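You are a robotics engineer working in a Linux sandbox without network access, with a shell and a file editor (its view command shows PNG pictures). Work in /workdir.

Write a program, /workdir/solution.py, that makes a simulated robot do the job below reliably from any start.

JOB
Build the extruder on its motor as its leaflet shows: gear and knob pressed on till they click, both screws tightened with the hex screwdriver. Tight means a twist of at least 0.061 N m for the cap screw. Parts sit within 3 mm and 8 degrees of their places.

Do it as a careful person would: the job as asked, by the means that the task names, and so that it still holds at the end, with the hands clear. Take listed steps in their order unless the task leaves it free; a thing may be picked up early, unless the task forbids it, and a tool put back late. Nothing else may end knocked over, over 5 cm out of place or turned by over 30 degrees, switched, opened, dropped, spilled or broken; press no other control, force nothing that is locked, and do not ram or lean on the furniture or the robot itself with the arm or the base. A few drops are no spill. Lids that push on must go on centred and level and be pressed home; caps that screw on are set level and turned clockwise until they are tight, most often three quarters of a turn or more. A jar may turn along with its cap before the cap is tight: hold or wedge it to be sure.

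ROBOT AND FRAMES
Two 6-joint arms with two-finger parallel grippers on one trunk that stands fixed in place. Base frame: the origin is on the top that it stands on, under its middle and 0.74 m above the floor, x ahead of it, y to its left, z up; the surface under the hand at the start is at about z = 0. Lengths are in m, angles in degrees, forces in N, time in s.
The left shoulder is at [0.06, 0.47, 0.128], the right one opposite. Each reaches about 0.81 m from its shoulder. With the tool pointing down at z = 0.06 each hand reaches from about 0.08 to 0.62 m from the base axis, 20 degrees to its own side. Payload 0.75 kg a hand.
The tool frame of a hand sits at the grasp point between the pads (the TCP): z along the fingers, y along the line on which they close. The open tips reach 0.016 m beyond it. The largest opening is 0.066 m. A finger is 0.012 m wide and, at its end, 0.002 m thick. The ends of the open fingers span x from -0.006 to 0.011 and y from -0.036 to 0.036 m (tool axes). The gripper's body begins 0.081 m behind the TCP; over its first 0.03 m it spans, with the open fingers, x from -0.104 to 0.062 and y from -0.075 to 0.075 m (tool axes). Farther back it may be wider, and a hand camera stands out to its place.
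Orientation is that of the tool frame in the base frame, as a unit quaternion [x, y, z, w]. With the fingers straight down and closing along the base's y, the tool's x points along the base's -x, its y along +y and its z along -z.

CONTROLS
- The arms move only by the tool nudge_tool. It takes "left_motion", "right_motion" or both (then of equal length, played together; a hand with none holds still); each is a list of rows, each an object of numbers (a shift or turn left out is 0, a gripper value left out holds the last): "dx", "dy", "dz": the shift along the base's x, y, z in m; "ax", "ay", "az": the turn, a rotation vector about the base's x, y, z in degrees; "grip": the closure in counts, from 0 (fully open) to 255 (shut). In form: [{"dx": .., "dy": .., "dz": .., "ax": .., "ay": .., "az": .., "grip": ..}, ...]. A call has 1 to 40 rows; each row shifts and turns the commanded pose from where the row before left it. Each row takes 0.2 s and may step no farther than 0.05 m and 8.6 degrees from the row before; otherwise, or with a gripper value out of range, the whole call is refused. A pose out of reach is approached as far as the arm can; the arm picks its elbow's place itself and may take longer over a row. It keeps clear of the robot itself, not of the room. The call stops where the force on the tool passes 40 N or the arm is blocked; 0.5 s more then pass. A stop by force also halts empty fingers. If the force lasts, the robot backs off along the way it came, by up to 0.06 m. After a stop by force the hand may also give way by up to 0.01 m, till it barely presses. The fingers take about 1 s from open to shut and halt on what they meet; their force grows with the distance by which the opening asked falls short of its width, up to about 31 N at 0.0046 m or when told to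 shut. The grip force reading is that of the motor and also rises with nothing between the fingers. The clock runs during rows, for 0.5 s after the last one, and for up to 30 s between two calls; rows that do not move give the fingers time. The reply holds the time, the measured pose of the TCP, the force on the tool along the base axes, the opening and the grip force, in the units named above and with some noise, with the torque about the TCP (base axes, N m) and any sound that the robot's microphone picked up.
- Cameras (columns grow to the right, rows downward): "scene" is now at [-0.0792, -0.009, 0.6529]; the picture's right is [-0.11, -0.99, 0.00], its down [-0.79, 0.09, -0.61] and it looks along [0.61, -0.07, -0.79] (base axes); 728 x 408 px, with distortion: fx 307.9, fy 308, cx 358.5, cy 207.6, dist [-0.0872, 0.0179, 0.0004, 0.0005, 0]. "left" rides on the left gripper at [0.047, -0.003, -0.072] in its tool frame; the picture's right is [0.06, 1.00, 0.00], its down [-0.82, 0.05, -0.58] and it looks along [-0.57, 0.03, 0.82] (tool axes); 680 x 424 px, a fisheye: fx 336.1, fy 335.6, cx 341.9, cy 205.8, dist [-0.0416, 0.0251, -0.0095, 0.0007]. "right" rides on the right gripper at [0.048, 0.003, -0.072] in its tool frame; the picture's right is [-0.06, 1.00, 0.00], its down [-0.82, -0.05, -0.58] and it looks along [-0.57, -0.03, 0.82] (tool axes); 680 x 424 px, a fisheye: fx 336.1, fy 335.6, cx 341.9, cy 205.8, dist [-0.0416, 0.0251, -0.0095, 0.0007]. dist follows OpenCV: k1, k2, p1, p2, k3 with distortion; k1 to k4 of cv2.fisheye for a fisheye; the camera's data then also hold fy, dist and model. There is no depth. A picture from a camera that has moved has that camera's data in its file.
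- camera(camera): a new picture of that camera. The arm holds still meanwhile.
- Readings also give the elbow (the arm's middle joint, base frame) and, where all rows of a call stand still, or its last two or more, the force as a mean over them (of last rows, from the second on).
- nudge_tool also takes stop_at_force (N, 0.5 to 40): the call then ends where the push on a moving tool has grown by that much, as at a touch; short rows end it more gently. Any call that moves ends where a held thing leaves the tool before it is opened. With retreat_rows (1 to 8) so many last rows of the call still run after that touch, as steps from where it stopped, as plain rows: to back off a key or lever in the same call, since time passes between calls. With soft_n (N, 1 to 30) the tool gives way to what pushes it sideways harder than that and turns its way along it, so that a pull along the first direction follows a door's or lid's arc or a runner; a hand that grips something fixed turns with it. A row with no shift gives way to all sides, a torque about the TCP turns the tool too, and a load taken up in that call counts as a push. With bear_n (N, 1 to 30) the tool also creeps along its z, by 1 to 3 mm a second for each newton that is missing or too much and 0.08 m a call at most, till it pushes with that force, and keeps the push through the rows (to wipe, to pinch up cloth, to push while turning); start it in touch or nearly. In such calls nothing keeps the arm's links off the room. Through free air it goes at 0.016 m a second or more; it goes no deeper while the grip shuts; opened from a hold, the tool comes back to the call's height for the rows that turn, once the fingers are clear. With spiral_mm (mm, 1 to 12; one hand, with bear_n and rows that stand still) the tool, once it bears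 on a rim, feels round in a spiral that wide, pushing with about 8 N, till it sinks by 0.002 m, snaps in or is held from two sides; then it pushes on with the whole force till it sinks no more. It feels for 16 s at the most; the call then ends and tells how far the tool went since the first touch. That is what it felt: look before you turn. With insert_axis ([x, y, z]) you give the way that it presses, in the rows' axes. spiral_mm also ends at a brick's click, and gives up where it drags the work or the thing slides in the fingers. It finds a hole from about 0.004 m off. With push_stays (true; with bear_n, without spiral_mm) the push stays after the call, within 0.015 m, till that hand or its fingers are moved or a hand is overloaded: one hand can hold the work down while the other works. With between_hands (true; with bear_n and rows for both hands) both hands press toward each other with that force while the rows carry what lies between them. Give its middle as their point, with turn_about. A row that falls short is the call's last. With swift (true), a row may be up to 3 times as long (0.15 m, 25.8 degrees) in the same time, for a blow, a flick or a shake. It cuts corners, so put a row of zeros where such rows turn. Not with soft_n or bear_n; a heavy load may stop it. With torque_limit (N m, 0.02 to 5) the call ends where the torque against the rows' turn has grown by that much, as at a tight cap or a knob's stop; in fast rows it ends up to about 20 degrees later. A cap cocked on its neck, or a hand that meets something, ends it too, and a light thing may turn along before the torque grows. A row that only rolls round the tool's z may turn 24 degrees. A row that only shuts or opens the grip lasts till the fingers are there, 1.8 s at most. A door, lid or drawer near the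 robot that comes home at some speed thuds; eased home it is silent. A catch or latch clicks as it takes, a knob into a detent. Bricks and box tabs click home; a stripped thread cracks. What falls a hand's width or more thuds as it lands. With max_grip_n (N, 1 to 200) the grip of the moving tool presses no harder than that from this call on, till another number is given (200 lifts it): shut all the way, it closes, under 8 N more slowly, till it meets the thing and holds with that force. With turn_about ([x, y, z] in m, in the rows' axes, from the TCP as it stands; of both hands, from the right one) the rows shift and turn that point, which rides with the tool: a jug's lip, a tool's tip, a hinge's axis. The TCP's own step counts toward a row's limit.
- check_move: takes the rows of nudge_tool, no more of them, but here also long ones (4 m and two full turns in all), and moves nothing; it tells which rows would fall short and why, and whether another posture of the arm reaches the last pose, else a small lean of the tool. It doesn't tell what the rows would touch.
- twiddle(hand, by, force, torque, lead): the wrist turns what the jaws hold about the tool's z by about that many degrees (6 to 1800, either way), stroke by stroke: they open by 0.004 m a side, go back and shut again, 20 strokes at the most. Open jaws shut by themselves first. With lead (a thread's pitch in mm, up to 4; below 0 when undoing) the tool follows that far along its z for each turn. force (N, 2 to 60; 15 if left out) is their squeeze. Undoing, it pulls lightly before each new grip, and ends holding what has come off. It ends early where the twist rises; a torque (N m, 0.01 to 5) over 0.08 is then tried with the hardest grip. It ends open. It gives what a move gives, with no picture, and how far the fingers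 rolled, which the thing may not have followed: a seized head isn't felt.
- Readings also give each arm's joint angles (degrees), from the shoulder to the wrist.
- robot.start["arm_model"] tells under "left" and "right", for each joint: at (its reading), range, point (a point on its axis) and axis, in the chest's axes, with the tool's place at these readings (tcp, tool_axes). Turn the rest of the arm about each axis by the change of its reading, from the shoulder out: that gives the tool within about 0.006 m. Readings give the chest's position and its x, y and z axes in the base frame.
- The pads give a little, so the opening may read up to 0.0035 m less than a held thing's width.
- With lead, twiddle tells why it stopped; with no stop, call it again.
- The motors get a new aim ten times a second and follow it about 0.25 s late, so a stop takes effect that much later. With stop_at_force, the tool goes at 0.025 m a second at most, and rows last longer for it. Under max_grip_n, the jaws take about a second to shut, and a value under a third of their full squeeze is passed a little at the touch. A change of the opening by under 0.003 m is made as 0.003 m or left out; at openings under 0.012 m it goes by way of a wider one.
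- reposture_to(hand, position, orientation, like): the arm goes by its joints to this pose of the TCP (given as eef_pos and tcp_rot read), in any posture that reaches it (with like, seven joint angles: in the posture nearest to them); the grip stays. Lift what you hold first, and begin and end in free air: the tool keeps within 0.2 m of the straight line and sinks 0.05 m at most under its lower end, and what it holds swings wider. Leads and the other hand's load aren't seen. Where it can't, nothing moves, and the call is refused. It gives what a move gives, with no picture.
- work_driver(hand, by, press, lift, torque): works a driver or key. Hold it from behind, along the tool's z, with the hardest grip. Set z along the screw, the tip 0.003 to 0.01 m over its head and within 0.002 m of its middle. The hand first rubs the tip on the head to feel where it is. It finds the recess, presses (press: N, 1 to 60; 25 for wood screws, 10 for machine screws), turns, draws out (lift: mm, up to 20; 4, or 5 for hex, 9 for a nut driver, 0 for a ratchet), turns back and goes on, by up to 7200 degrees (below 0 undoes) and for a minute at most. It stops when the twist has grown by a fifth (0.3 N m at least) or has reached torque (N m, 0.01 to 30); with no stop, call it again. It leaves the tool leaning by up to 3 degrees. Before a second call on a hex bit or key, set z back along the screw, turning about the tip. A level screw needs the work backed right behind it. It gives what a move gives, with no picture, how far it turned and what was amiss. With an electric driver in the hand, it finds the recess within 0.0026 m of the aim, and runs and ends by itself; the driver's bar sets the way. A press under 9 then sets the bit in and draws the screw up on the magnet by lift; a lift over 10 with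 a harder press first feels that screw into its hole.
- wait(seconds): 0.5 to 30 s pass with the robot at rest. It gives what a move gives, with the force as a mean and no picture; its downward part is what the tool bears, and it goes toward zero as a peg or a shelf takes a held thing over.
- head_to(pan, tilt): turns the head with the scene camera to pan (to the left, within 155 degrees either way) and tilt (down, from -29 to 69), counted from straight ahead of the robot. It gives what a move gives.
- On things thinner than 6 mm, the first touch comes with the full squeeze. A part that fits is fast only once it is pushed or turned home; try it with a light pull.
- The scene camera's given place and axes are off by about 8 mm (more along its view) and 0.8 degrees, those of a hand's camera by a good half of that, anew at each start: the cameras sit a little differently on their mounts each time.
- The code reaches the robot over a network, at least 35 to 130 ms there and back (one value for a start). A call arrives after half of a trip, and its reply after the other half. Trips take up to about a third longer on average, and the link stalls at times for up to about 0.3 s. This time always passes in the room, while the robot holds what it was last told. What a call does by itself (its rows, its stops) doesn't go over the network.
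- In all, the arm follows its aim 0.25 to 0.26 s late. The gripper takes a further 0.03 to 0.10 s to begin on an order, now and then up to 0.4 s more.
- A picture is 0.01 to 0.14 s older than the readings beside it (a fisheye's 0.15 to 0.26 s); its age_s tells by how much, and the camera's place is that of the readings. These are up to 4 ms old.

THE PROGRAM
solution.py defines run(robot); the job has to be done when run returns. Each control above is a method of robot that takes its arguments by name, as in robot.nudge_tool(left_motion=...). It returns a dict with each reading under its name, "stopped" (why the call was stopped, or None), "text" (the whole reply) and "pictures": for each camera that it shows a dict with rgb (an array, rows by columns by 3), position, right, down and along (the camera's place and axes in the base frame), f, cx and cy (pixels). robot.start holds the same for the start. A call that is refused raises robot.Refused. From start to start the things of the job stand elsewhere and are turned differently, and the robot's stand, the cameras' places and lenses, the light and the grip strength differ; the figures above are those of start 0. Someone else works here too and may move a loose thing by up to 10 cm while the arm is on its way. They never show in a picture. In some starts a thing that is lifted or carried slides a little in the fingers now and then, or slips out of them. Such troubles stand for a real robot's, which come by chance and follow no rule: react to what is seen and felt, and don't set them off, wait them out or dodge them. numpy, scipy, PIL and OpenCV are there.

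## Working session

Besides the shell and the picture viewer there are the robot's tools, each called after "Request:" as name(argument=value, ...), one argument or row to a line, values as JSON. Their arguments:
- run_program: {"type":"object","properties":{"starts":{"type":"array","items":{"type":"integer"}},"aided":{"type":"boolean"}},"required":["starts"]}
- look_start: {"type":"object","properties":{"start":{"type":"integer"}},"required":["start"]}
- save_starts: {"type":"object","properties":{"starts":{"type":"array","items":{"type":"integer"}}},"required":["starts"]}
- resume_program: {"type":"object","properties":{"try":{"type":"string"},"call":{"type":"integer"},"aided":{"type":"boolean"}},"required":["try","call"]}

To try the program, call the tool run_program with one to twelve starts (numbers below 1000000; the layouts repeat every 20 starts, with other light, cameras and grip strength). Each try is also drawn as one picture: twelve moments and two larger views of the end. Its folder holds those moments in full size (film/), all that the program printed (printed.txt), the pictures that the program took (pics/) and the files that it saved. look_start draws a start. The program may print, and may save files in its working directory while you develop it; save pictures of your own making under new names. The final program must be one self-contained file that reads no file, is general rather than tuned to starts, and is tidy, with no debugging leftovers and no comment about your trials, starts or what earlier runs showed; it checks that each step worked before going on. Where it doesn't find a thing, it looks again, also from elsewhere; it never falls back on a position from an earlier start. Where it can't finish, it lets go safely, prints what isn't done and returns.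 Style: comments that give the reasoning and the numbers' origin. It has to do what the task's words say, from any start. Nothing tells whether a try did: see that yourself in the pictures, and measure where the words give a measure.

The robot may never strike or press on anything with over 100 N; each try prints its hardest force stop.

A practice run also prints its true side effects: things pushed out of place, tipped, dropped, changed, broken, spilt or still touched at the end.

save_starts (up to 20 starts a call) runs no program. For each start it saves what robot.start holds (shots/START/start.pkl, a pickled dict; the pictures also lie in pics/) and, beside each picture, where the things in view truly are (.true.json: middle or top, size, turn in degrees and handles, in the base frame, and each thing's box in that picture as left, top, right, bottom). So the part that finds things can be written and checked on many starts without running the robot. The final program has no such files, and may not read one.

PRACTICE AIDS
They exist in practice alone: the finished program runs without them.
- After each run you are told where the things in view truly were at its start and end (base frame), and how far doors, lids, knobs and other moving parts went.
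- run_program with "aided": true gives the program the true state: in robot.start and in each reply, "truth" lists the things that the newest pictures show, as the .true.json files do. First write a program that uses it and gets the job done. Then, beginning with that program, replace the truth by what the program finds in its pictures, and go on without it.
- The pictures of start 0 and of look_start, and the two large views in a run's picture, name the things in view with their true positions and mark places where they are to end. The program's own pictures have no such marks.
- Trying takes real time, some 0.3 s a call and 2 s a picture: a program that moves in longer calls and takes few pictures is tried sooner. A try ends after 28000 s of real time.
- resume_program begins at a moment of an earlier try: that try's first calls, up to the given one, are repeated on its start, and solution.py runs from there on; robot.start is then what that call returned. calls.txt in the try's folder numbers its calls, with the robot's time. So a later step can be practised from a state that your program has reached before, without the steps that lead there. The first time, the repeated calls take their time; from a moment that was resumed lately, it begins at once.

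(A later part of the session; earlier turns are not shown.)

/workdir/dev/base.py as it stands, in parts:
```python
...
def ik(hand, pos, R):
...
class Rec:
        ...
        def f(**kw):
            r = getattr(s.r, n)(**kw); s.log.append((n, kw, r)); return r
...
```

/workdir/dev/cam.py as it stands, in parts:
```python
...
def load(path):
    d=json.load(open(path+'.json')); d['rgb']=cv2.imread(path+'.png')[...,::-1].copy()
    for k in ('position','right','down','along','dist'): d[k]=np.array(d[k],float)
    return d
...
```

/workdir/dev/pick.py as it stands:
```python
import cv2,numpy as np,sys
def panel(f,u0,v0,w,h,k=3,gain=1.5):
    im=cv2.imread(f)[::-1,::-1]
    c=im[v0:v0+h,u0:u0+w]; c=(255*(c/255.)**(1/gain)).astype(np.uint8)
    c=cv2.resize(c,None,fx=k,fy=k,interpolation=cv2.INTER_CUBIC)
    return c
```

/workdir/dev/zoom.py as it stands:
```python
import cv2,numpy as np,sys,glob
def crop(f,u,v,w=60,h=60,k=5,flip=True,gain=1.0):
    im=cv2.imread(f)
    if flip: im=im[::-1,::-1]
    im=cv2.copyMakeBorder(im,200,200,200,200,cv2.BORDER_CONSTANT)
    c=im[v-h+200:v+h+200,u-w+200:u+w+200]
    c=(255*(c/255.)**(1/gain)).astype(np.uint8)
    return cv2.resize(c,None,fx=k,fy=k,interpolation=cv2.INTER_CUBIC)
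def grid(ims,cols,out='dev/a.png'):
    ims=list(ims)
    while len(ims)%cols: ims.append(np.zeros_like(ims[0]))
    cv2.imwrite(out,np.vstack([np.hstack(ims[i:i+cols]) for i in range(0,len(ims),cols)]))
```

Request:
run_program(
  starts=[2,4,6,1],
  aided=true,
)

```text
start 2: the program ran to its end; ended at 129 s after 136 calls; force stops 0; side effects: none; picture: runs/006_start2/film.png
truly, at the start (base frame, m): extruder body middle [0.206, 0.043, 0.011], turned 143.0 degrees; pivot bush middle [0.407, 0.047, 0.008], turned 16.0 degrees; tension lever middle [0.184, -0.112, 0.007], turned -13.0 degrees; idler bearing middle [0.398, -0.13, 0.004], turned -71.0 degrees; extruder cover middle [0.358, 0.253, 0.007], turned 175.0 degrees; pressure spring middle [0.45, -0.005, 0.005], turned 74.0 degrees; cap screw middle [0.395, -0.2, 0.022], turned 90.0 degrees; cap screw middle [0.395, -0.234, 0.022], turned 90.0 degrees; drive gear middle [0.343, 0.081, 0.007], turned 169.0 degrees; feed knob middle [0.42, -0.058, 0.007], turned 17.0 degrees; hex screwdriver middle [0.393, -0.281, 0.076], turned -90.0 degrees; spring rest middle [0.295, -0.27, 0.003], turned -90.0 degrees; spent cartridge middle [0.342, 0.336, 0.028], turned -78.0 degrees; extruder leaflet middle [0.609, 0.034, 0.133], turned -86.0 degrees; new cartridge middle [0.311, 0.433, 0.028], turned -155.0 degrees; fan hood middle [0.44, 0.43, 0.02], turned -96.0 degrees
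truly, at the end (base frame, m): extruder body middle [0.206, 0.043, 0.011], turned 143.0 degrees; pivot bush middle [0.407, 0.047, 0.008], turned 16.0 degrees; tension lever middle [0.184, -0.112, 0.007], turned -13.0 degrees; idler bearing middle [0.398, -0.13, 0.004], turned -71.0 degrees; extruder cover middle [0.358, 0.253, 0.007], turned 175.0 degrees; pressure spring middle [0.45, -0.005, 0.005], turned 74.0 degrees; drive gear middle [0.343, 0.081, 0.007], turned 169.0 degrees; feed knob middle [0.42, -0.058, 0.007], turned 17.0 degrees; hex screwdriver middle [0.393, -0.281, 0.076], turned -90.0 degrees; spent cartridge middle [0.342, 0.336, 0.028], turned -78.0 degrees; new cartridge middle [0.311, 0.433, 0.028], turned -155.0 degrees; spring rest middle [0.295, -0.27, 0.003], turned -90.0 degrees; fan hood middle [0.44, 0.43, 0.02], turned -96.0 degrees; filter tub middle [0.33, 0.59, 0.033], turned -90.0 degrees
2 -0.0646  0.1383] err mm [-2.1558 -2.9822 -0.0689] deg [ 0.0695  0.2154 -0.0542] F [-1.8, -3.7, -1.4] None t 93.1 []
right go [ 0.3219 -0.0733  0.1346] err mm [-1.5494 -0.1424 -3.5351] deg [ 0.0699  0.4275 -0.0165] F [3.1, 4.2, 0.9] None t 93.8 []
right go [ 0.3206 -0.0752  0.1435] err mm [ 0.3518 -0.4871 -8.8922] deg [-0.4753  0.7492 -0.1252] F [4.4, 7.2, -0.2] None t 94.7 []
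right go [ 0.3123 -0.0694  0.1377] err mm [-0.0048 -1.73   -8.1734] deg [-0.7938  0.6519 -0.1661] F [5.0, 6.4, 0.5] None t 95.5 []
right go [ 0.3241 -0.0739  0.1457] err mm [ -0.882   -4.2511 -10.1839] deg [-0.6982  0.9053 -0.4007] F [0.0, -0.4, -2.9] None t 96.3 []
right go [ 0.3241 -0.0739  0.2257] err mm [ 0.018  -2.6511 -1.6839] deg [ 0.1064  0.3527 -0.072 ] F [-4.1, -5.1, -3.1] None t 97.5 []
right go [ 0.2  -0.33  0.3 ] err mm [1.6 1.9 5.3] deg [ 0.4584 -0.3438  0.2292] F [2.3, 1.6, 2.5] None t 99.6 []
left go [ 0.3005 -0.0011  0.2   ] err mm [-0.7538  1.9931 -0.8   ] deg [ 0.1146 -0.1146 -0.2292] F [-4.1, 7.8, -3.0] None t 102.2 []
left go [ 0.335 -0.01   0.14 ] err mm [-2.7  2.3 -0.9] deg [ 0.5669  1.3766 -0.081 ] F [-4.5, 8.8, -2.5] None t 105.2 []
left go [0.335 0.07  0.14 ] err mm [ 0.9  1.8 -7.6] deg [ 1.1952  1.6618 -0.3753] F [3.0, -4.7, 0.5] None t 106.5 []
left go [0.255 0.05  0.13 ] err mm [-0.4  1.1 -5.9] deg [ 0.3582  0.6955 -0.4194] F [1.7, -5.4, -1.3] None t 108.5 []
left go [ 0.215 -0.03   0.13 ] err mm [-1.2  4.5 -1.2] deg [ 0.3478 -0.07   -0.5099] F [0.1, 7.6, -1.7] None t 110.5 []
left go [0.185 0.12  0.2  ] err mm [-0.2 -0.9 -0.2] deg [-0.0147 -0.0438 -0.0592] F [1.1, -4.8, 0.3] None t 112.3 []
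left go [0.365 0.03  0.16 ] err mm [-2.4  2.5 -0.3] deg [0.9201 2.165  0.025 ] F [-6.0, 7.5, -2.6] None t 115.3 []
left go [0.335 0.17  0.22 ] err mm [-0.1  0.  -4.1] deg [ 0.6679  1.9832 -0.5803] F [4.9, -4.7, 3.0] None t 117.5 []
left go [0.3201 0.016  0.2   ] err mm [-0.4866  3.6694 -0.9   ] deg [ 1.3255 -0.6909 -0.0978] F [-4.5, 8.0, -3.4] None t 121.9 []
left go [ 0.335 -0.01   0.14 ] err mm [-2.8  2.9  0.9] deg [-0.2456 -0.0731  0.1898] F [-2.2, 5.6, 0.6] None t 124.6 []
left go [0.3226 0.0117 0.14  ] err mm [ -0.9722   0.5078 -11.2   ] deg [0.6439 0.3519 0.1898] F [5.1, -8.9, 1.7] None t 125.5 []
left go [0.3226 0.0117 0.22  ] err mm [-1.5722  2.6078 -1.3   ] deg [-0.3784 -0.166   0.3028] F [-5.1, 7.8, -3.4] None t 126.6 []
left go [0.2  0.33 0.3 ] err mm [ 0.2 -1.5  5.9] deg [-0.5729 -0.4584 -0.3438] F [0.7, -1.3, 2.1] None t 129.0 []
real 163.62802958488464

start 4: the program ran to its end; ended at 135 s after 136 calls; force stops 0; side effects: none; picture: runs/006_start4/film.png
truly, at the start (base frame, m): extruder body middle [0.324, 0.141, 0.011], turned 174.0 degrees; pivot bush middle [0.074, -0.127, 0.008], turned 9.0 degrees; tension lever middle [0.39, 0.006, 0.007], turned -40.0 degrees; idler bearing middle [0.133, -0.334, 0.004], turned 63.0 degrees; extruder cover middle [0.153, 0.146, 0.007], turned 110.0 degrees; pressure spring middle [0.177, -0.295, 0.005], turned 156.0 degrees; cap screw middle [0.345, -0.2, 0.022], turned 90.0 degrees; cap screw middle [0.345, -0.234, 0.022], turned 90.0 degrees; drive gear middle [0.194, 0.081, 0.007], turned 159.0 degrees; feed knob middle [0.065, -0.239, 0.007], turned 37.0 degrees; hex screwdriver middle [0.343, -0.281, 0.076], turned -90.0 degrees; spent cartridge middle [0.292, 0.335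, 0.028], turned -78.0 degrees; spring rest middle [0.245, -0.27, 0.003], turned -90.0 degrees; extruder leaflet middle [0.555, 0.049, 0.133], turned -88.0 degrees; new cartridge middle [0.261, 0.433, 0.028], turned -155.0 degrees; fan hood middle [0.39, 0.43, 0.02], turned -96.0 degrees
truly, at the end (base frame, m): extruder body middle [0.324, 0.141, 0.011], turned 174.0 degrees; pivot bush middle [0.074, -0.127, 0.008], turned 9.0 degrees; tension lever middle [0.39, 0.006, 0.007], turned -40.0 degrees; idler bearing middle [0.133, -0.334, 0.004], turned 63.0 degrees; extruder cover middle [0.153, 0.146, 0.007], turned 110.0 degrees; pressure spring middle [0.177, -0.295, 0.005], turned 156.0 degrees; cap screw middle [0.345, -0.2, 0.022], turned 90.0 degrees; cap screw middle [0.345, -0.234, 0.022], turned 90.0 degrees; drive gear middle [0.194, 0.081, 0.007], turned 159.0 degrees; feed knob middle [0.065, -0.239, 0.007], turned 37.0 degrees; hex screwdriver middle [0.343, -0.281, 0.076], turned -90.0 degrees; spent cartridge middle [0.292, 0.335, 0.028], turned -78.0 degrees; new cartridge middle [0.261, 0.433, 0.028], turned -155.0 degrees; spring rest middle [0.245, -0.27, 0.003], turned -90.0 degrees; fan hood middle [0.39, 0.43, 0.02], turned -96.0 degrees; filter tub middle [0.28, 0.59, 0.033], turned -90.0 degrees
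[ 0.272  -0.0657  0.1383] err mm [-2.3449 -3.8606  0.0311] deg [ 0.4709 -0.0585  0.172 ] F [-1.9, -5.0, -1.7] None t 97.8 []
right go [ 0.2738 -0.0744  0.1346] err mm [-1.8385 -1.0209 -1.1351] deg [ 0.2449  0.1069 -0.2595] F [1.5, 2.3, 1.9] None t 98.6 []
right go [ 0.2725 -0.0763  0.1435] err mm [ 0.5627 -1.5655 -8.6922] deg [-0.5679  0.6172 -0.0116] F [3.1, 5.8, -1.4] None t 99.6 []
right go [ 0.2642 -0.0705  0.1377] err mm [ 1.1061 -1.8085 -7.1734] deg [-0.6408  0.4463 -0.0534] F [3.6, 5.6, 0.2] None t 100.4 []
right go [ 0.276  -0.0751  0.1457] err mm [ -1.6712  -3.5295 -12.0839] deg [-0.9933  0.6158 -0.2876] F [0.9, 0.0, -3.1] None t 101.2 []
right go [ 0.276  -0.0751  0.2257] err mm [ 1.1288  1.4705 -6.2839] deg [-0.2308  0.2886  0.0427] F [-0.4, -2.4, -2.7] None t 102.4 []
right go [ 0.2  -0.33  0.3 ] err mm [0.7 1.1 7. ] deg [ 0.8021 -0.2292 -0.1146] F [2.3, 0.8, 3.1] None t 104.5 []
left go [ 0.255 -0.01   0.2  ] err mm [ 2.2  3.5 -0.7] deg [ 0.4584  0.     -0.2292] F [-3.1, 6.7, -3.9] None t 106.9 []
left go [ 0.285 -0.01   0.14 ] err mm [-1.4  0.1  1.5] deg [-0.      0.9725  0.3242] F [-0.8, 0.5, 1.4] None t 110.1 []
left go [0.285 0.07  0.14 ] err mm [ 1.2  1.2 -6.1] deg [ 1.1952  1.1831 -0.2909] F [2.7, -4.9, 0.4] None t 111.4 []
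left go [0.205 0.05  0.13 ] err mm [-1.8  0.8 -3.8] deg [ 0.0806  0.4473 -0.2071] F [0.4, -1.6, -0.6] None t 113.3 []
left go [ 0.165 -0.03   0.13 ] err mm [-1.8  5.1 -2.1] deg [ 0.2358 -0.4055 -0.5343] F [-0.4, 6.2, -0.5] None t 115.3 []
left go [0.135 0.12  0.2  ] err mm [-1.5 -0.7 -1.1] deg [ 0.2171 -0.1561 -0.285 ] F [-0.4, -3.8, 1.3] None t 117.2 []
left go [0.315 0.03  0.16 ] err mm [-1.5  1.9 -0.8] deg [0.9005 1.5475 0.1327] F [-4.2, 7.3, -2.7] None t 120.6 []
left go [0.285 0.17  0.22 ] err mm [-0.6 -2.4 -0.4] deg [ 0.6679  1.3515 -0.3623] F [3.6, -4.0, -0.5] None t 122.7 []
left go [ 0.2808 -0.0009  0.2   ] err mm [ 1.9443  2.2454 -1.6   ] deg [ 1.1263 -0.805   0.2572] F [-3.6, 8.2, -3.3] None t 127.2 []
left go [ 0.285 -0.01   0.14 ] err mm [-0.6  0.6 -0.7] deg [-0.1328 -0.093   0.1898] F [1.8, -2.5, 1.9] None t 130.0 []
left go [0.2744 0.0126 0.14  ] err mm [ -0.1892   0.4635 -11.9   ] deg [1.0024 0.4051 0.1898] F [2.9, -8.1, 0.5] None t 130.9 []
left go [0.2744 0.0126 0.22  ] err mm [ 0.9108 -0.9365 -5.3   ] deg [-0.0199 -0.1129  0.3028] F [-3.8, 8.0, -3.6] None t 132.1 []
left go [0.2  0.33 0.3 ] err mm [3.7 1.2 4.8] deg [-0.4584 -0.4584 -0.2292] F [3.0, -2.5, 2.3] None t 134.5 []
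real 167.32642674446106

start 6: the program ran to its end; ended at 131 s after 136 calls; force stops 0; side effects: none; picture: runs/006_start6/film.png
truly, at the start (base frame, m): extruder body middle [0.271, 0.151, 0.011], turned -93.0 degrees; pivot bush middle [0.21, -0.183, 0.008], turned -41.0 degrees; tension lever middle [0.137, 0.203, 0.007], turned 122.0 degrees; idler bearing middle [0.363, -0.08, 0.004], turned -64.0 degrees; extruder cover middle [0.468, 0.233, 0.007], turned 152.0 degrees; pressure spring middle [0.379, 0.034, 0.005], turned -168.0 degrees; cap screw middle [0.345, -0.15, 0.022], turned 90.0 degrees; cap screw middle [0.345, -0.184, 0.022], turned 90.0 degrees; drive gear middle [0.238, 0.009, 0.007], turned 7.0 degrees; feed knob middle [0.181, -0.059, 0.007], turned -99.0 degrees; hex screwdriver middle [0.343, -0.231, 0.076], turned -90.0 degrees; extruder leaflet middle [0.538, -0.104, 0.133], turned -92.0 degrees; spring rest middle [0.245, -0.22, 0.003], turned -90.0 degrees; spent cartridge middle [0.292, 0.385, 0.028], turned -78.0 degrees; new cartridge middle [0.261, 0.483, 0.028], turned -155.0 degrees; fan hood middle [0.39, 0.48, 0.02], turned -96.0 degrees
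truly, at the end (base frame, m): extruder body middle [0.271, 0.151, 0.011], turned -93.0 degrees; pivot bush middle [0.21, -0.183, 0.008], turned -41.0 degrees; tension lever middle [0.137, 0.203, 0.007], turned 122.0 degrees; idler bearing middle [0.363, -0.08, 0.004], turned -64.0 degrees; extruder cover middle [0.468, 0.233, 0.007], turned 152.0 degrees; pressure spring middle [0.379, 0.034, 0.005], turned -168.0 degrees; drive gear middle [0.238, 0.009, 0.007], turned 7.0 degrees; feed knob middle [0.181, -0.059, 0.007], turned -99.0 degrees; hex screwdriver middle [0.343, -0.231, 0.076], turned -90.0 degrees; spent cartridge middle [0.292, 0.385, 0.028], turned -78.0 degrees; new cartridge middle [0.261, 0.483, 0.028], turned -155.0 degrees; spring rest middle [0.245, -0.22, 0.003], turned -90.0 degrees; fan hood middle [0.39, 0.48, 0.02], turned -96.0 degrees; filter tub middle [0.28, 0.64, 0.033], turned -90.0 degrees
.9, 1.3] None t 94.2 []
right go [ 0.2731 -0.0163  0.1383] err mm [-2.0556 -4.6483  0.9311] deg [0.4291 0.1668 0.1707] F [-2.9, -6.6, -1.2] None t 95.0 []
right go [ 0.2748 -0.0249  0.1346] err mm [-1.9492 -1.2086 -1.9351] deg [0.0707 0.4287 0.0961] F [2.2, 4.9, 2.1] None t 95.8 []
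right go [ 0.2735 -0.0268  0.1435] err mm [ 0.5521 -2.5532 -7.3922] deg [-0.4552  0.6377 -0.0111] F [4.1, 7.5, 0.5] None t 96.6 []
right go [ 0.2652 -0.021   0.1377] err mm [ 1.0954 -3.6962 -7.9734] deg [-0.8671  0.4064 -0.0336] F [3.6, 8.9, 0.5] None t 97.4 []
right go [ 0.277  -0.0256  0.1457] err mm [ -1.1818  -4.8172 -11.5839] deg [-0.9218  0.8611 -0.1739] F [0.2, 0.4, -3.7] None t 98.2 []
right go [ 0.277  -0.0256  0.2257] err mm [-0.8818 -3.5172  1.2161] deg [0.3751 0.1677 0.1501] F [-4.1, -6.8, -3.6] None t 99.4 []
right go [ 0.2  -0.33  0.3 ] err mm [-0.8  4.2  9.5] deg [ 1.1459 -0.4583  0.2292] F [3.4, 2.4, 2.0] None t 101.8 []
left go [0.255 0.04  0.2  ] err mm [-0.5  2.2 -3.8] deg [ 0.3438 -0.1146  0.    ] F [-2.3, 5.2, -2.2] None t 104.0 []
left go [0.285 0.04  0.14 ] err mm [-1.3  1.4  2. ] deg [0.081  0.7294 0.3242] F [-0.1, -1.0, 2.9] None t 107.2 []
left go [0.285 0.12  0.14 ] err mm [ 0.2  2.6 -4.9] deg [ 1.1153  1.2908 -0.1453] F [3.6, -3.8, 0.1] None t 108.5 []
left go [0.205 0.1   0.13 ] err mm [-1.   1.  -3.4] deg [-0.0479  0.1371 -0.1785] F [1.0, -3.0, 0.7] None t 110.4 []
left go [0.165 0.02  0.13 ] err mm [-2.   5.1 -3. ] deg [ 0.4598 -0.5425 -0.4851] F [-0.3, 4.9, -1.2] None t 112.3 []
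left go [0.135 0.17  0.2  ] err mm [-2.2 -1.9 -0.7] deg [ 0.0329 -0.1866  0.0652] F [1.2, -3.3, 0.1] None t 114.2 []
left go [0.315 0.08  0.16 ] err mm [-3.4  2.8 -2.4] deg [0.6848 1.4686 0.2403] F [-4.0, 4.7, -1.5] None t 117.3 []
left go [0.285 0.22  0.22 ] err mm [-1.  -0.4 -3.5] deg [ 0.5063  1.3372 -0.5238] F [2.9, -2.8, 1.7] None t 119.4 []
left go [0.285 0.04  0.2  ] err mm [-0.5  3.5 -3.7] deg [ 1.1532 -0.3929 -0.2543] F [-3.9, 5.6, -1.9] None t 123.9 []
left go [0.285 0.04  0.14 ] err mm [-2.2  1.  -4.4] deg [ 0.4514 -0.0796  0.1898] F [1.0, -3.4, 1.1] None t 126.6 []
left go [0.2734 0.0622 0.14  ] err mm [ -2.2095   1.7492 -10.2   ] deg [ 0.9821  0.2921 -0.0359] F [3.6, -6.2, 0.0] None t 127.4 []
left go [0.2734 0.0622 0.22  ] err mm [ -1.4095   0.4492 -13.8   ] deg [ 1.2475  0.478  -0.0359] F [0.2, -0.3, -2.5] None t 128.6 []
left go [0.2  0.33 0.3 ] err mm [ 2.7 -0.4  3.7] deg [-0.2292 -0.573   0.    ] F [1.5, -1.3, 2.1] None t 130.8 []
real 170.41398096084595

start 1: the program ran to its end; ended at 129 s after 136 calls; force stops 0; side effects: none; picture: runs/006_start1/film.png
truly, at the start (base frame, m): extruder body middle [0.41, 0.085, 0.011], turned 72.0 degrees; pivot bush middle [0.303, -0.2, 0.008], turned -126.0 degrees; tension lever middle [0.491, 0.241, 0.007], turned 89.0 degrees; idler bearing middle [0.397, -0.172, 0.004], turned 57.0 degrees; extruder cover middle [0.108, 0.062, 0.007], turned 148.0 degrees; pressure spring middle [0.346, -0.383, 0.005], turned 66.0 degrees; cap screw middle [0.395, -0.25, 0.022], turned 90.0 degrees; cap screw middle [0.395, -0.284, 0.022], turned 90.0 degrees; drive gear middle [0.479, -0.006, 0.007], turned 169.0 degrees; feed knob middle [0.453, -0.207, 0.007], turned -131.0 degrees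; hex screwdriver middle [0.393, -0.331, 0.076], turned -90.0 degrees; spent cartridge middle [0.342, 0.286, 0.028], turned -78.0 degrees; spring rest middle [0.295, -0.32, 0.003], turned -90.0 degrees; new cartridge middle [0.311, 0.383, 0.028], turned -155.0 degrees; extruder leaflet middle [0.618, -0.042, 0.133], turned -92.0 degrees; fan hood middle [0.44, 0.38, 0.02], turned -96.0 degrees
truly, at the end (base frame, m): extruder body middle [0.41, 0.085, 0.011], turned 72.0 degrees; pivot bush middle [0.303, -0.2, 0.008], turned -126.0 degrees; tension lever middle [0.491, 0.241, 0.007], turned 89.0 degrees; idler bearing middle [0.397, -0.172, 0.004], turned 57.0 degrees; extruder cover middle [0.108, 0.062, 0.007], turned 148.0 degrees; pressure spring middle [0.346, -0.383, 0.005], turned 66.0 degrees; cap screw middle [0.395, -0.25, 0.022], turned 90.0 degrees; cap screw middle [0.395, -0.284, 0.022], turned 90.0 degrees; drive gear middle [0.479, -0.006, 0.007], turned 169.0 degrees; feed knob middle [0.453, -0.207, 0.007], turned -131.0 degrees; hex screwdriver middle [0.393, -0.331, 0.076], turned -90.0 degrees; new cartridge middle [0.311, 0.383, 0.028], turned -155.0 degrees; spent cartridge middle [0.342, 0.286, 0.028], turned -78.0 degrees; spring rest middle [0.295, -0.32, 0.003], turned -90.0 degrees; fan hood middle [0.44, 0.38, 0.02], turned -96.0 degrees; filter tub middle [0.33, 0.54, 0.033], turned -90.0 degrees
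.2374 -3.3327 -0.1689] deg [0.2746 0.3712 0.1697] F [-3.0, -4.5, -1.1] None t 93.5 []
right go [ 0.3207 -0.1224  0.1346] err mm [-2.6309  0.507  -0.6351] deg [ 0.5416  0.3983 -0.0182] F [1.9, 3.6, 1.1] None t 94.3 []
right go [ 0.3194 -0.1244  0.1435] err mm [ 0.8703 -0.3377 -5.8922] deg [ 0.0161  0.6071 -0.0078] F [3.6, 6.1, 1.5] None t 95.1 []
right go [ 0.3111 -0.1185  0.1377] err mm [ 0.2137 -2.1806 -5.1734] deg [-0.496   0.9383 -0.0328] F [4.3, 6.0, 0.1] None t 95.9 []
right go [ 0.3229 -0.1231  0.1457] err mm [-1.8636 -3.2016 -6.5839] deg [-0.7469  0.5452 -0.2899] F [-0.3, -1.4, -2.5] None t 96.7 []
right go [ 0.3229 -0.1231  0.2257] err mm [-0.5636 -0.4016 -9.9839] deg [-0.9192  0.8581  0.164 ] F [0.3, 0.4, -2.6] None t 97.9 []
right go [ 0.2  -0.33  0.3 ] err mm [1.9 0.3 4.5] deg [ 0.8021 -0.3438  0.2292] F [1.5, 2.5, 2.1] None t 99.9 []
left go [ 0.2798 -0.0055  0.2   ] err mm [-0.9239  2.2375 -1.5   ] deg [0.2292 0.     0.    ] F [-3.3, 8.3, -3.6] None t 102.2 []
left go [ 0.312  -0.0156  0.14  ] err mm [-1.8719  1.7186 -1.3   ] deg [0.2431 1.3776 0.1621] F [-3.7, 7.1, -1.4] None t 105.3 []
left go [0.335 0.02  0.14 ] err mm [  0.3   1.1 -11.7] deg [ 1.2883  1.7828 -0.1499] F [5.3, -6.8, 1.0] None t 106.6 []
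left go [0.255 0.    0.13 ] err mm [ 0.5  0.3 -9.2] deg [ 0.6736  0.8073 -0.496 ] F [3.0, -6.5, 0.4] None t 108.5 []
left go [ 0.215 -0.08   0.13 ] err mm [-0.6  3.3 -3.6] deg [ 0.5966 -0.4307 -0.5723] F [-1.3, 10.5, -2.2] None t 110.4 []
left go [0.185 0.07  0.2  ] err mm [-0.8 -0.6 -4.7] deg [ 0.4616  0.5126 -0.0225] F [1.0, -6.6, 1.3] None t 112.3 []
left go [0.3491 0.0055 0.16  ] err mm [-1.7468  0.9309 -1.9   ] deg [1.0371 1.8406 0.2403] F [-5.6, 9.3, -3.4] None t 115.4 []
left go [0.335 0.12  0.22 ] err mm [ 2.3 -0.7 -6.1] deg [ 0.9102  1.8887 -0.7349] F [4.3, -5.1, 2.2] None t 117.5 []
left go [0.3028 0.0021 0.2   ] err mm [ 2.0393  2.5661 -1.5   ] deg [ 1.0124 -0.607  -0.0978] F [-5.1, 9.4, -4.3] None t 122.0 []
left go [ 0.312  -0.0156  0.14  ] err mm [-0.8719  1.7186  3.    ] deg [-0.2258  0.0398  0.3028] F [-0.2, 0.2, 1.4] None t 124.7 []
left go [0.3005 0.0066 0.14  ] err mm [ -0.0579   0.2279 -11.3   ] deg [ 0.9288  0.6504 -0.1487] F [3.5, -9.3, 1.1] None t 125.5 []
left go [0.3005 0.0066 0.22  ] err mm [ 0.1421  0.7279 -2.    ] deg [ 0.0199  0.1128 -0.1487] F [-4.4, 8.8, -4.5] None t 126.7 []
left go [0.2  0.33 0.3 ] err mm [ 1.9 -1.4  4.1] deg [-0.3438 -0.4584 -0.4584] F [2.1, -1.8, 2.5] None t 129.1 []
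real 165.56942176818848
```

```bash
cd /workdir; ls -lad --time-style=full-iso runs/*; ls runs/006*; tail -n1 runs/00[6-9]*/printed.txt
```

```text
drwxr-xr-x 3 agent agent 4096 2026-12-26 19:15:57.327745309 +0000 runs/002_start1
drwxr-xr-x 4 agent agent 4096 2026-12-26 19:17:49.643750678 +0000 runs/003_start0
drwxr-xr-x 4 agent agent 4096 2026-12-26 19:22:23.131763753 +0000 runs/004_start0
drwxr-xr-x 4 agent agent 4096 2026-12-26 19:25:58.939774070 +0000 runs/005_start0
drwxr-xr-x 4 agent agent 4096 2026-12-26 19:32:23.403792449 +0000 runs/006_start1
drwxr-xr-x 4 agent agent 4096 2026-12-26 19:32:25.531792551 +0000 runs/006_start2
drwxr-xr-x 4 agent agent 4096 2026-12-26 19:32:30.767792801 +0000 runs/006_start4
drwxr-xr-x 4 agent agent 4096 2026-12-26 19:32:31.515792837 +0000 runs/006_start6
runs/006_start1:
calls.txt
film
film.png
log.pkl
pics
printed.txt
solution.py

runs/006_start2:
calls.txt
film
film.png
log.pkl
pics
printed.txt
solution.py

runs/006_start4:
calls.txt
film
film.png
log.pkl
pics
printed.txt
solution.py

runs/006_start6:
calls.txt
film
film.png
log.pkl
pics
printed.txt
solution.py
==> runs/006_start1/printed.txt <==
real 165.56942176818848

==> runs/006_start2/printed.txt <==
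real 163.62802958488464

==> runs/006_start4/printed.txt <==
real 167.32642674446106

==> runs/006_start6/printed.txt <==
real 170.41398096084595
```

```bash
cd /workdir; cat > dev/an1.py <<'E'
import sys; sys.path.insert(0,'dev')
from base import *
import matplotlib
E
python3 dev/an1.py; cat > dev/an1.py <<'E'
import sys; sys.path.insert(0,'dev')
from base import *
np.set_printoptions(precision=2,suppress=True,linewidth=200)
st,log=pickle.load(open(sys.argv[1]+'/log.pkl','rb'))
h='right'
cp=np.array(st[h+'_eef_pos']); cR=Rot.from_quat(st[h+'_tcp_rot']).as_matrix()
for n,kw,r in log:
    if n=='camera': continue
    rows=kw.get(h+'_motion',[])
    if not rows and n!='wait': continue
    for w in rows:
        cp=cp+[w['dx'],w['dy'],w['dz']]; cR=Rot.from_rotvec([w['ax'],w['ay'],w['az']],degrees=True).as_matrix()@cR
    p=np.array(r[h+'_eef_pos']); R=Rot.from_quat(r[h+'_tcp_rot']).as_matrix()
    qc=ik(h,cp,cR); qm=ik(h,p,R); ja=np.array(r[h+'_joint angles'])[[0,1,3,4,5,6]]
    print(n[:4],'%.1f'%r['time'],'qc',qc,'qm-qc',qm-qc,'ja-qm',ja-qm,'e',(p-cp)*1e3)
E
python3 dev/an1.py runs/006_start4 | sed -n '1,34p;52,80p' | cut -c1-210
```

```text
nudg 3.4 qc [ 45.   -28.66 103.26   0.   105.4   45.  ] qm-qc [ 0.02  0.67 -1.53  0.08  0.46  0.04] ja-qm [-0.12  0.09 -0.12  0.12  0.04 -0.14] e [2.3 2.8 5.4]
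nudg 5.6 qc [65.1  20.96 66.55  0.   92.49 65.1 ] qm-qc [ 0.16 -1.43  2.54 -0.21 -1.2   0.15] ja-qm [-0.05  0.17 -0.19  0.11  0.12 -0.05] e [-3.  -5.2 -1.8]
nudg 8.8 qc [ 61.82  24.43  72.58   0.    82.99 -28.18] qm-qc [-0.26  0.06 -0.8   0.89  1.31 -0.03] ja-qm [-0.06  0.01 -0.08  0.01 -0.   -0.09] e [-1.4 -0.7  3.7]
nudg 10.3 qc [ 50.37   1.79 107.34  15.23  56.16 -46.51] qm-qc [-0.35  0.67  0.07  0.71  1.19 -0.6 ] ja-qm [-0.02  0.04 -0.01  0.07 -0.05  0.01] e [-2.5 -2.8 -5.5]
nudg 12.4 qc [ 74.14  -4.26 117.97 -16.81  45.38  38.78] qm-qc [-0.44 -0.13  0.26  1.05 -0.44 -1.02] ja-qm [-0.    0.09 -0.14  0.06 -0.04 -0.17] e [ 0.  -0.6 -0.9]
nudg 14.4 qc [ 87.32  18.49  87.47 -25.99  74.44  94.49] qm-qc [ 0.21 -0.8   1.42 -0.63 -0.41  0.15] ja-qm [-0.03  0.01 -0.09  0.12 -0.03 -0.14] e [-0.1 -4.6 -0.2]
nudg 16.3 qc [ 81.37 -19.05 116.38  -9.36  70.74  38.54] qm-qc [ 0.    0.57 -0.48 -0.1  -0.27  0.1 ] ja-qm [-0.07  0.08 -0.1   0.16 -0.07 -0.14] e [0.8 3.5 0.1]
nudg 19.5 qc [ 56.14  20.02  75.64   0.    84.33 -83.86] qm-qc [-0.47  0.33 -0.76  1.22  2.16 -0.33] ja-qm [ 0.04  0.05  0.02 -0.12 -0.1  -0.01] e [-2.8 -3.3  1.5]
nudg 21.7 qc [ 42.38 -10.36 103.65   7.48  80.01 -48.49] qm-qc [-0.69  0.99 -1.25  1.07  1.77 -0.91] ja-qm [-0.09  0.16 -0.09  0.05  0.02 -0.11] e [0.5 0.2 1.2]
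nudg 26.3 qc [ 61.82  24.11  61.61  -0.    94.28 121.82] qm-qc [ 0.42 -0.17  0.48 -1.25  0.2   0.23] ja-qm [-0.04  0.07 -0.09  0.05  0.02 -0.06] e [-0.4 -2.5 -1. ]
nudg 29.1 qc [61.82 24.43 72.58 -0.   82.99 41.82] qm-qc [-0.03 -0.43  0.98  0.14 -0.73  0.26] ja-qm [ 0.01  0.1  -0.16  0.06  0.14 -0.08] e [-1.  -1.3 -1.5]
nudg 30.1 qc [61.82 19.33 80.56 -0.   80.11 41.82] qm-qc [-0.04  0.61  0.65  0.17 -0.54  0.23] ja-qm [ 0.02  0.16 -0.2   0.03  0.13 -0.06] e [-0.69 -0.66 -8.1 ]
nudg 30.9 qc [61.6  19.52 80.27 -0.   80.21 41.6 ] qm-qc [ 0.13  0.45  1.05  0.19 -0.62  0.17] ja-qm [-0.02  0.03 -0.02  0.01  0.01  0.03] e [-2.59 -1.36 -8.9 ]
nudg 31.7 qc [61.38 19.71 79.98 -0.   80.31 41.38] qm-qc [ 0.16  0.18  1.46  0.1  -0.83  0.33] ja-qm [-0.04  0.11 -0.14  0.1   0.12 -0.11] e [-3.09 -2.36 -8.9 ]
nudg 32.5 qc [61.15 19.9  79.69 -0.   80.41 41.15] qm-qc [ 0.05  0.05  1.49  0.25 -0.76  0.19] ja-qm [-0.    0.05 -0.08 -0.05 -0.05 -0.04] e [-2.99 -2.86 -8.1 ]
nudg 33.4 qc [60.93 20.09 79.39 -0.   80.52 40.93] qm-qc [ 0.18 -0.19  1.39  0.14 -0.65  0.24] ja-qm [-0.02  0.1  -0.09  0.06  0.04 -0.07] e [-3.59 -2.46 -5.7 ]
nudg 34.2 qc [60.71 20.29 79.09 -0.   80.62 40.71] qm-qc [ 0.12 -0.45  1.28  0.27 -0.61  0.15] ja-qm [ 0.06  0.16 -0.17 -0.07  0.09  0.03] e [-3.39 -2.16 -3.  ]
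nudg 35.0 qc [60.93 20.09 79.39 -0.   80.52 40.93] qm-qc [-0.1  -0.24  0.91  0.27 -0.45 -0.07] ja-qm [ 0.07  0.14 -0.1  -0.07  0.04  0.04] e [-1.29 -2.06 -2.8 ]
nudg 35.9 qc [61.15 19.9  79.69 -0.   80.41 41.15] qm-qc [-0.26  0.01  0.63  0.13 -0.24  0.02] ja-qm [ 0.01  0.09 -0.02  0.07 -0.07 -0.07] e [ 0.51 -2.46 -3.3 ]
nudg 36.6 qc [61.38 19.71 79.98 -0.   80.31 41.38] qm-qc [-0.24  0.13  0.89  0.14 -0.46  0.04] ja-qm [-0.04  0.16 -0.17  0.06  0.05 -0.12] e [ 0.11 -2.66 -5.6 ]
nudg 37.5 qc [61.6  19.52 80.27 -0.   80.21 41.6 ] qm-qc [-0.3   0.36  0.57  0.24 -0.31 -0.04] ja-qm [ 0.    0.02 -0.04 -0.04 -0.   -0.06] e [ 0.71 -1.96 -5.8 ]
nudg 38.3 qc [61.82 19.33 80.56 -0.   80.11 41.82] qm-qc [-0.24  0.5   0.46  0.17 -0.24  0.04] ja-qm [ 0.01  0.07 -0.11  0.03 -0.07 -0.06] e [ 0.61 -1.56 -6.3 ]
nudg 39.1 qc [62.05 19.15 80.84 -0.   80.01 42.05] qm-qc [-0.34  0.65  0.5   0.19 -0.28 -0.07] ja-qm [-0.01  0.1  -0.14  0.01  0.07 -0.08] e [ 1.21 -1.96 -7.7 ]
nudg 39.9 qc [62.27 18.96 81.12 -0.   79.92 42.27] qm-qc [-0.21  0.69  0.35  0.1  -0.24  0.08] ja-qm [-0.07  0.15 -0.17  0.1   0.12 -0.15] e [ 0.81 -1.16 -7.2 ]
nudg 40.7 qc [62.5  18.78 81.4  -0.   79.82 42.5 ] qm-qc [-0.16  0.54  0.48  0.11 -0.22  0.12] ja-qm [-0.03  0.08 -0.18  0.09  0.1  -0.12] e [ 0.21 -1.56 -6.7 ]
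nudg 41.5 qc [62.72 18.6  81.67 -0.   79.73 42.72] qm-qc [-0.18  0.68  0.36  0.11 -0.24  0.1 ] ja-qm [-0.04  0.11 -0.13  0.09  0.01 -0.13] e [ 0.61 -1.06 -7.2 ]
nudg 42.3 qc [62.95 18.42 81.94 -0.   79.64 42.95] qm-qc [-0.2   0.71  0.35  0.11 -0.25  0.08] ja-qm [-0.05  0.07 -0.09  0.09  0.02 -0.13] e [ 0.81 -1.06 -7.3 ]
nudg 43.2 qc [62.72 18.6  81.67 -0.   79.73 42.72] qm-qc [ 0.02  0.52  0.61  0.11 -0.33  0.31] ja-qm [-0.05  0.08 -0.08  0.09 -0.   -0.13] e [-1.19 -1.06 -7.2 ]
nudg 44.0 qc [62.5  18.78 81.4  -0.   79.82 42.5 ] qm-qc [ 0.26  0.31  0.91  0.11 -0.42  0.43] ja-qm [-0.05  0.11 -0.1   0.09 -0.   -0.12] e [-3.29 -1.16 -7.1 ]
nudg 44.8 qc [62.27 18.96 81.12 -0.   79.92 42.27] qm-qc [ 0.34  0.16  1.15  0.11 -0.51  0.39] ja-qm [-0.01  0.07 -0.07  0.09 -0.   -0.06] e [-4.19 -1.56 -7.2 ]
nudg 45.6 qc [62.05 19.15 80.84 -0.   80.01 42.05] qm-qc [ 0.24 -0.12  1.29  0.23 -0.71  0.39] ja-qm [ 0.01  0.17 -0.13 -0.03  0.1  -0.03] e [-3.89 -1.66 -5.7 ]
nudg 46.4 qc [61.82 19.33 80.56 -0.   80.11 41.82] qm-qc [ 0.23 -0.2   1.06  0.2  -0.56  0.38] ja-qm [ 0.05  0.06 -0.01 -0.   -0.05 -0.  ] e [-3.49 -1.26 -3.9 ]
nudg 47.2 qc [61.94 19.68 80.02 -0.   80.3  41.94] qm-qc [ 0.14 -0.67  1.22  0.14 -0.73  0.3 ] ja-qm [ 0.02  0.19 -0.25  0.06  0.23 -0.04] e [-2.79 -1.86 -1.  ]
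nudg 48.1 qc [62.06 20.03 79.49 -0.   80.48 42.06] qm-qc [ 0.04 -0.83  1.21  0.12 -0.72  0.2 ] ja-qm [ 0.    0.1  -0.09  0.08  0.14 -0.06] e [-1.99 -2.26  0.3 ]
nudg 62.7 qc [61.82 19.33 80.56 -0.   80.11 41.82] qm-qc [-0.15 -1.2   1.69  0.22 -0.76  0.11] ja-qm [ 0.03  0.17 -0.14 -0.02  0.05 -0.03] e [-1.99 -4.66  0.7 ]
nudg 63.6 qc [61.82 19.26 80.27 -0.   80.46 41.82] qm-qc [-0.15 -0.99  1.44  0.22 -0.72  0.11] ja-qm [ 0.03  0.12 -0.21 -0.02  0.16 -0.03] e [-1.49 -3.76  0.3 ]
nudg 64.4 qc [61.82 19.2  79.99 -0.   80.82 41.82] qm-qc [-0.1  -0.91  1.36  0.05 -0.7   0.19] ja-qm [-0.02  0.21 -0.24  0.15  0.19 -0.11] e [-1.19 -3.56  0.1 ]
nudg 65.2 qc [61.82 19.14 79.69 -0.   81.17 41.82] qm-qc [-0.09 -0.82  1.27  0.05 -0.7   0.2 ] ja-qm [-0.03  0.19 -0.27  0.15  0.13 -0.13] e [-1.09 -3.16 -0.1 ]
nudg 66.0 qc [61.82 19.08 79.4  -0.   81.52 41.82] qm-qc [-0.17 -0.67  0.92  0.22 -0.52  0.1 ] ja-qm [ 0.05  0.1  -0.12 -0.02  0.1  -0.02] e [-0.59 -2.36  0.5 ]
nudg 66.8 qc [61.82 19.02 79.1  -0.   81.88 41.82] qm-qc [-0.14 -0.65  1.11  0.16 -0.47  0.14] ja-qm [ 0.02  0.14 -0.11  0.04 -0.01 -0.06] e [-1.09 -3.16 -0.6 ]
nudg 67.7 qc [61.82 19.08 79.4  -0.   81.52 41.82] qm-qc [-0.12 -0.72  0.82  0.14 -0.28  0.16] ja-qm [ 0.    0.14 -0.12  0.06  0.06 -0.08] e [-0.89 -2.66  1.4 ]
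nudg 68.5 qc [61.82 19.14 79.69 -0.   81.17 41.82] qm-qc [-0.15 -0.79  0.66  0.2  -0.3   0.12] ja-qm [ 0.03  0.16 -0.26  0.    0.13 -0.04] e [-0.49 -2.06  2.8 ]
nudg 69.3 qc [61.82 19.2  79.99 -0.   80.82 41.82] qm-qc [-0.14 -0.84  0.45  0.18 -0.2   0.14] ja-qm [ 0.02  0.15 -0.24  0.02  0.08 -0.06] e [-0.29 -1.56  4.3 ]
nudg 70.1 qc [61.82 19.26 80.27 -0.   80.46 41.82] qm-qc [-0.16 -0.85  0.5   0.18 -0.24  0.12] ja-qm [ 0.03  0.08 -0.07  0.02  0.08 -0.04] e [-0.19 -1.66  4.1 ]
nudg 70.9 qc [61.82 19.33 80.56 -0.   80.11 41.82] qm-qc [-0.14 -0.97  0.72  0.18 -0.34  0.13] ja-qm [ 0.02  0.14 -0.18  0.02  0.13 -0.05] e [-0.59 -2.16  3.9 ]
nudg 71.7 qc [61.82 19.4  80.84 -0.   79.76 41.82] qm-qc [-0.11 -0.9   0.53  0.1  -0.14  0.17] ja-qm [-0.01  0.09 -0.07  0.1   0.08 -0.09] e [-0.49 -2.06  4.3 ]
nudg 72.5 qc [61.82 19.47 81.12 -0.   79.41 41.82] qm-qc [-0.09 -0.95  0.42  0.08 -0.13  0.2 ] ja-qm [-0.03  0.07 -0.13  0.12  0.12 -0.12] e [-0.39 -1.56  5.3 ]
nudg 73.3 qc [61.82 19.55 81.39 -0.   79.06 41.82] qm-qc [-0.06 -0.97  0.44  0.08 -0.13  0.22] ja-qm [-0.06  0.13 -0.13  0.02  0.07 -0.14] e [-0.59 -1.56  5.4 ]
nudg 74.2 qc [61.82 19.63 81.66 -0.   78.71 41.82] qm-qc [-0.07 -1.05  0.5   0.08 -0.11  0.22] ja-qm [-0.05  0.12 -0.16  0.02  0.1  -0.14] e [-0.69 -1.86  5.7 ]
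nudg 75.0 qc [61.82 19.7  81.93 -0.   78.36 41.82] qm-qc [-0.07 -1.05  0.64  0.08 -0.25  0.22] ja-qm [-0.06  0.15 -0.17  0.02  0.08 -0.14] e [-0.79 -1.96  5.  ]
nudg 75.8 qc [61.82 19.63 81.66 -0.   78.71 41.82] qm-qc [-0.07 -0.99  0.95  0.08 -0.62  0.21] ja-qm [-0.05  0.16 -0.21  0.02  0.11 -0.14] e [-0.79 -2.06  2.9 ]
nudg 76.6 qc [61.82 19.55 81.39 -0.   79.06 41.82] qm-qc [-0.08 -0.87  1.17  0.11 -0.8   0.09] ja-qm [-0.05  0.12 -0.16 -0.01  0.04 -0.01] e [-0.99 -2.36  0.8 ]
nudg 77.4 qc [61.82 19.47 81.12 -0.   79.41 41.82] qm-qc [-0.1  -0.8   1.43  0.07 -0.72  0.07] ja-qm [-0.02  0.12 -0.14  0.03  0.11  0.  ] e [-1.39 -3.76 -1.1 ]
nudg 78.3 qc [61.82 19.4  80.84 -0.   79.76 41.82] qm-qc [-0.09 -0.73  1.46  0.09 -0.66  0.08] ja-qm [-0.03  0.12 -0.19  0.01  0.1  -0.01] e [-1.69 -3.96 -1.8 ]
nudg 79.1 qc [61.82 19.33 80.56 -0.   80.11 41.82] qm-qc [-0.15 -0.62  1.26  0.16 -0.66  0.01] ja-qm [ 0.02  0.09 -0.12 -0.06  0.04  0.06] e [-1.09 -3.26 -1.6 ]
wait 80.7 qc [61.82 19.33 80.56 -0.   80.11 41.82] qm-qc [-0.14 -0.61  1.2   0.16 -0.61  0.02] ja-qm [ 0.02  0.08 -0.16 -0.06  0.1   0.06] e [-1.09 -3.16 -1.4 ]
wait 82.3 qc [61.82 19.33 80.56 -0.   80.11 41.82] qm-qc [-0.14 -0.58  1.11  0.16 -0.55  0.02] ja-qm [ 0.02  0.04 -0.07 -0.06  0.04  0.06] e [-0.99 -2.96 -1.2 ]
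wait 84.0 qc [61.82 19.33 80.56 -0.   80.11 41.82] qm-qc [-0.06 -0.62  1.13  0.07 -0.61  0.11] ja-qm [-0.06  0.18 -0.19  0.03  0.1  -0.03] e [-1.19 -2.76 -1.  ]
nudg 84.9 qc [61.92 18.96 80.63 -0.43 80.07 41.63] qm-qc [-0.24 -0.27  1.09  0.19 -0.37  0.17] ja-qm [ 0.02  0.2  -0.22 -0.06  0.11  0.  ] e [-0.6  -3.73 -3.56]
nudg 85.9 qc [61.97 21.15 78.31 -1.16 81.37 42.11] qm-qc [-0.24 -1.14  1.67  0.64 -0.89 -0.33] ja-qm [-0.03  0.08 -0.18  0.02  0.02 -0.18] e [-2.31 -3.75  0.41]
nudg 86.7 qc [63.19 18.79 82.35 -0.83 79.27 43.66] qm-qc [-0.23  0.54  0.19  0.08  0.02 -0.25] ja-qm [-0.06  0.06 -0.04  0.05  0.01 -0.11] e [ 0.91 -1.49 -5.22]
nudg 87.5 qc [61.86 19.19 80.89  0.06 78.4  41.5 ] qm-qc [ 0.11  0.02  0.67 -0.03  0.42  0.18] ja-qm [ 0.03  0.09 -0.06  0.07 -0.02 -0.08] e [-2.74 -3.53 -3.69]
nudg 88.4 qc [61.81 20.25 79.73 -0.85 80.61 41.73] qm-qc [ 0.   -0.75  0.84  0.49 -0.24 -0.25] ja-qm [-0.01  0.1  -0.17  0.06  0.12 -0.08] e [-2.91 -1.84  1.57]Traceback (most recent call last):
  File "/workdir/dev/an1.py", line 3, in <module>
    import matplotlib
ModuleNotFoundError: No module named 'matplotlib'
```

```bash
cd /workdir; python3 -c "
import sys; sys.path.insert(0,'dev')
from pick import *
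from zoom import grid
import glob
b='runs/005_start0/pics/'
fs=[f for f in sorted(glob.glob(b+'*.png')) if '000' not in f[-16:]]
print(fs[13:20])
grid([panel(fs[13],0,0,680,320,2,2.2),panel(fs[15],0,0,680,320,2,2.2)],1)
"
```

```text
['runs/005_start0/pics/084_right.png', 'runs/005_start0/pics/091_right.png', 'runs/005_start0/pics/094_right.png', 'runs/005_start0/pics/098_right.png', 'runs/005_start0/pics/101_right.png', 'runs/005_start0/pics/105_right.png', 'runs/005_start0/pics/108_right.png']
```

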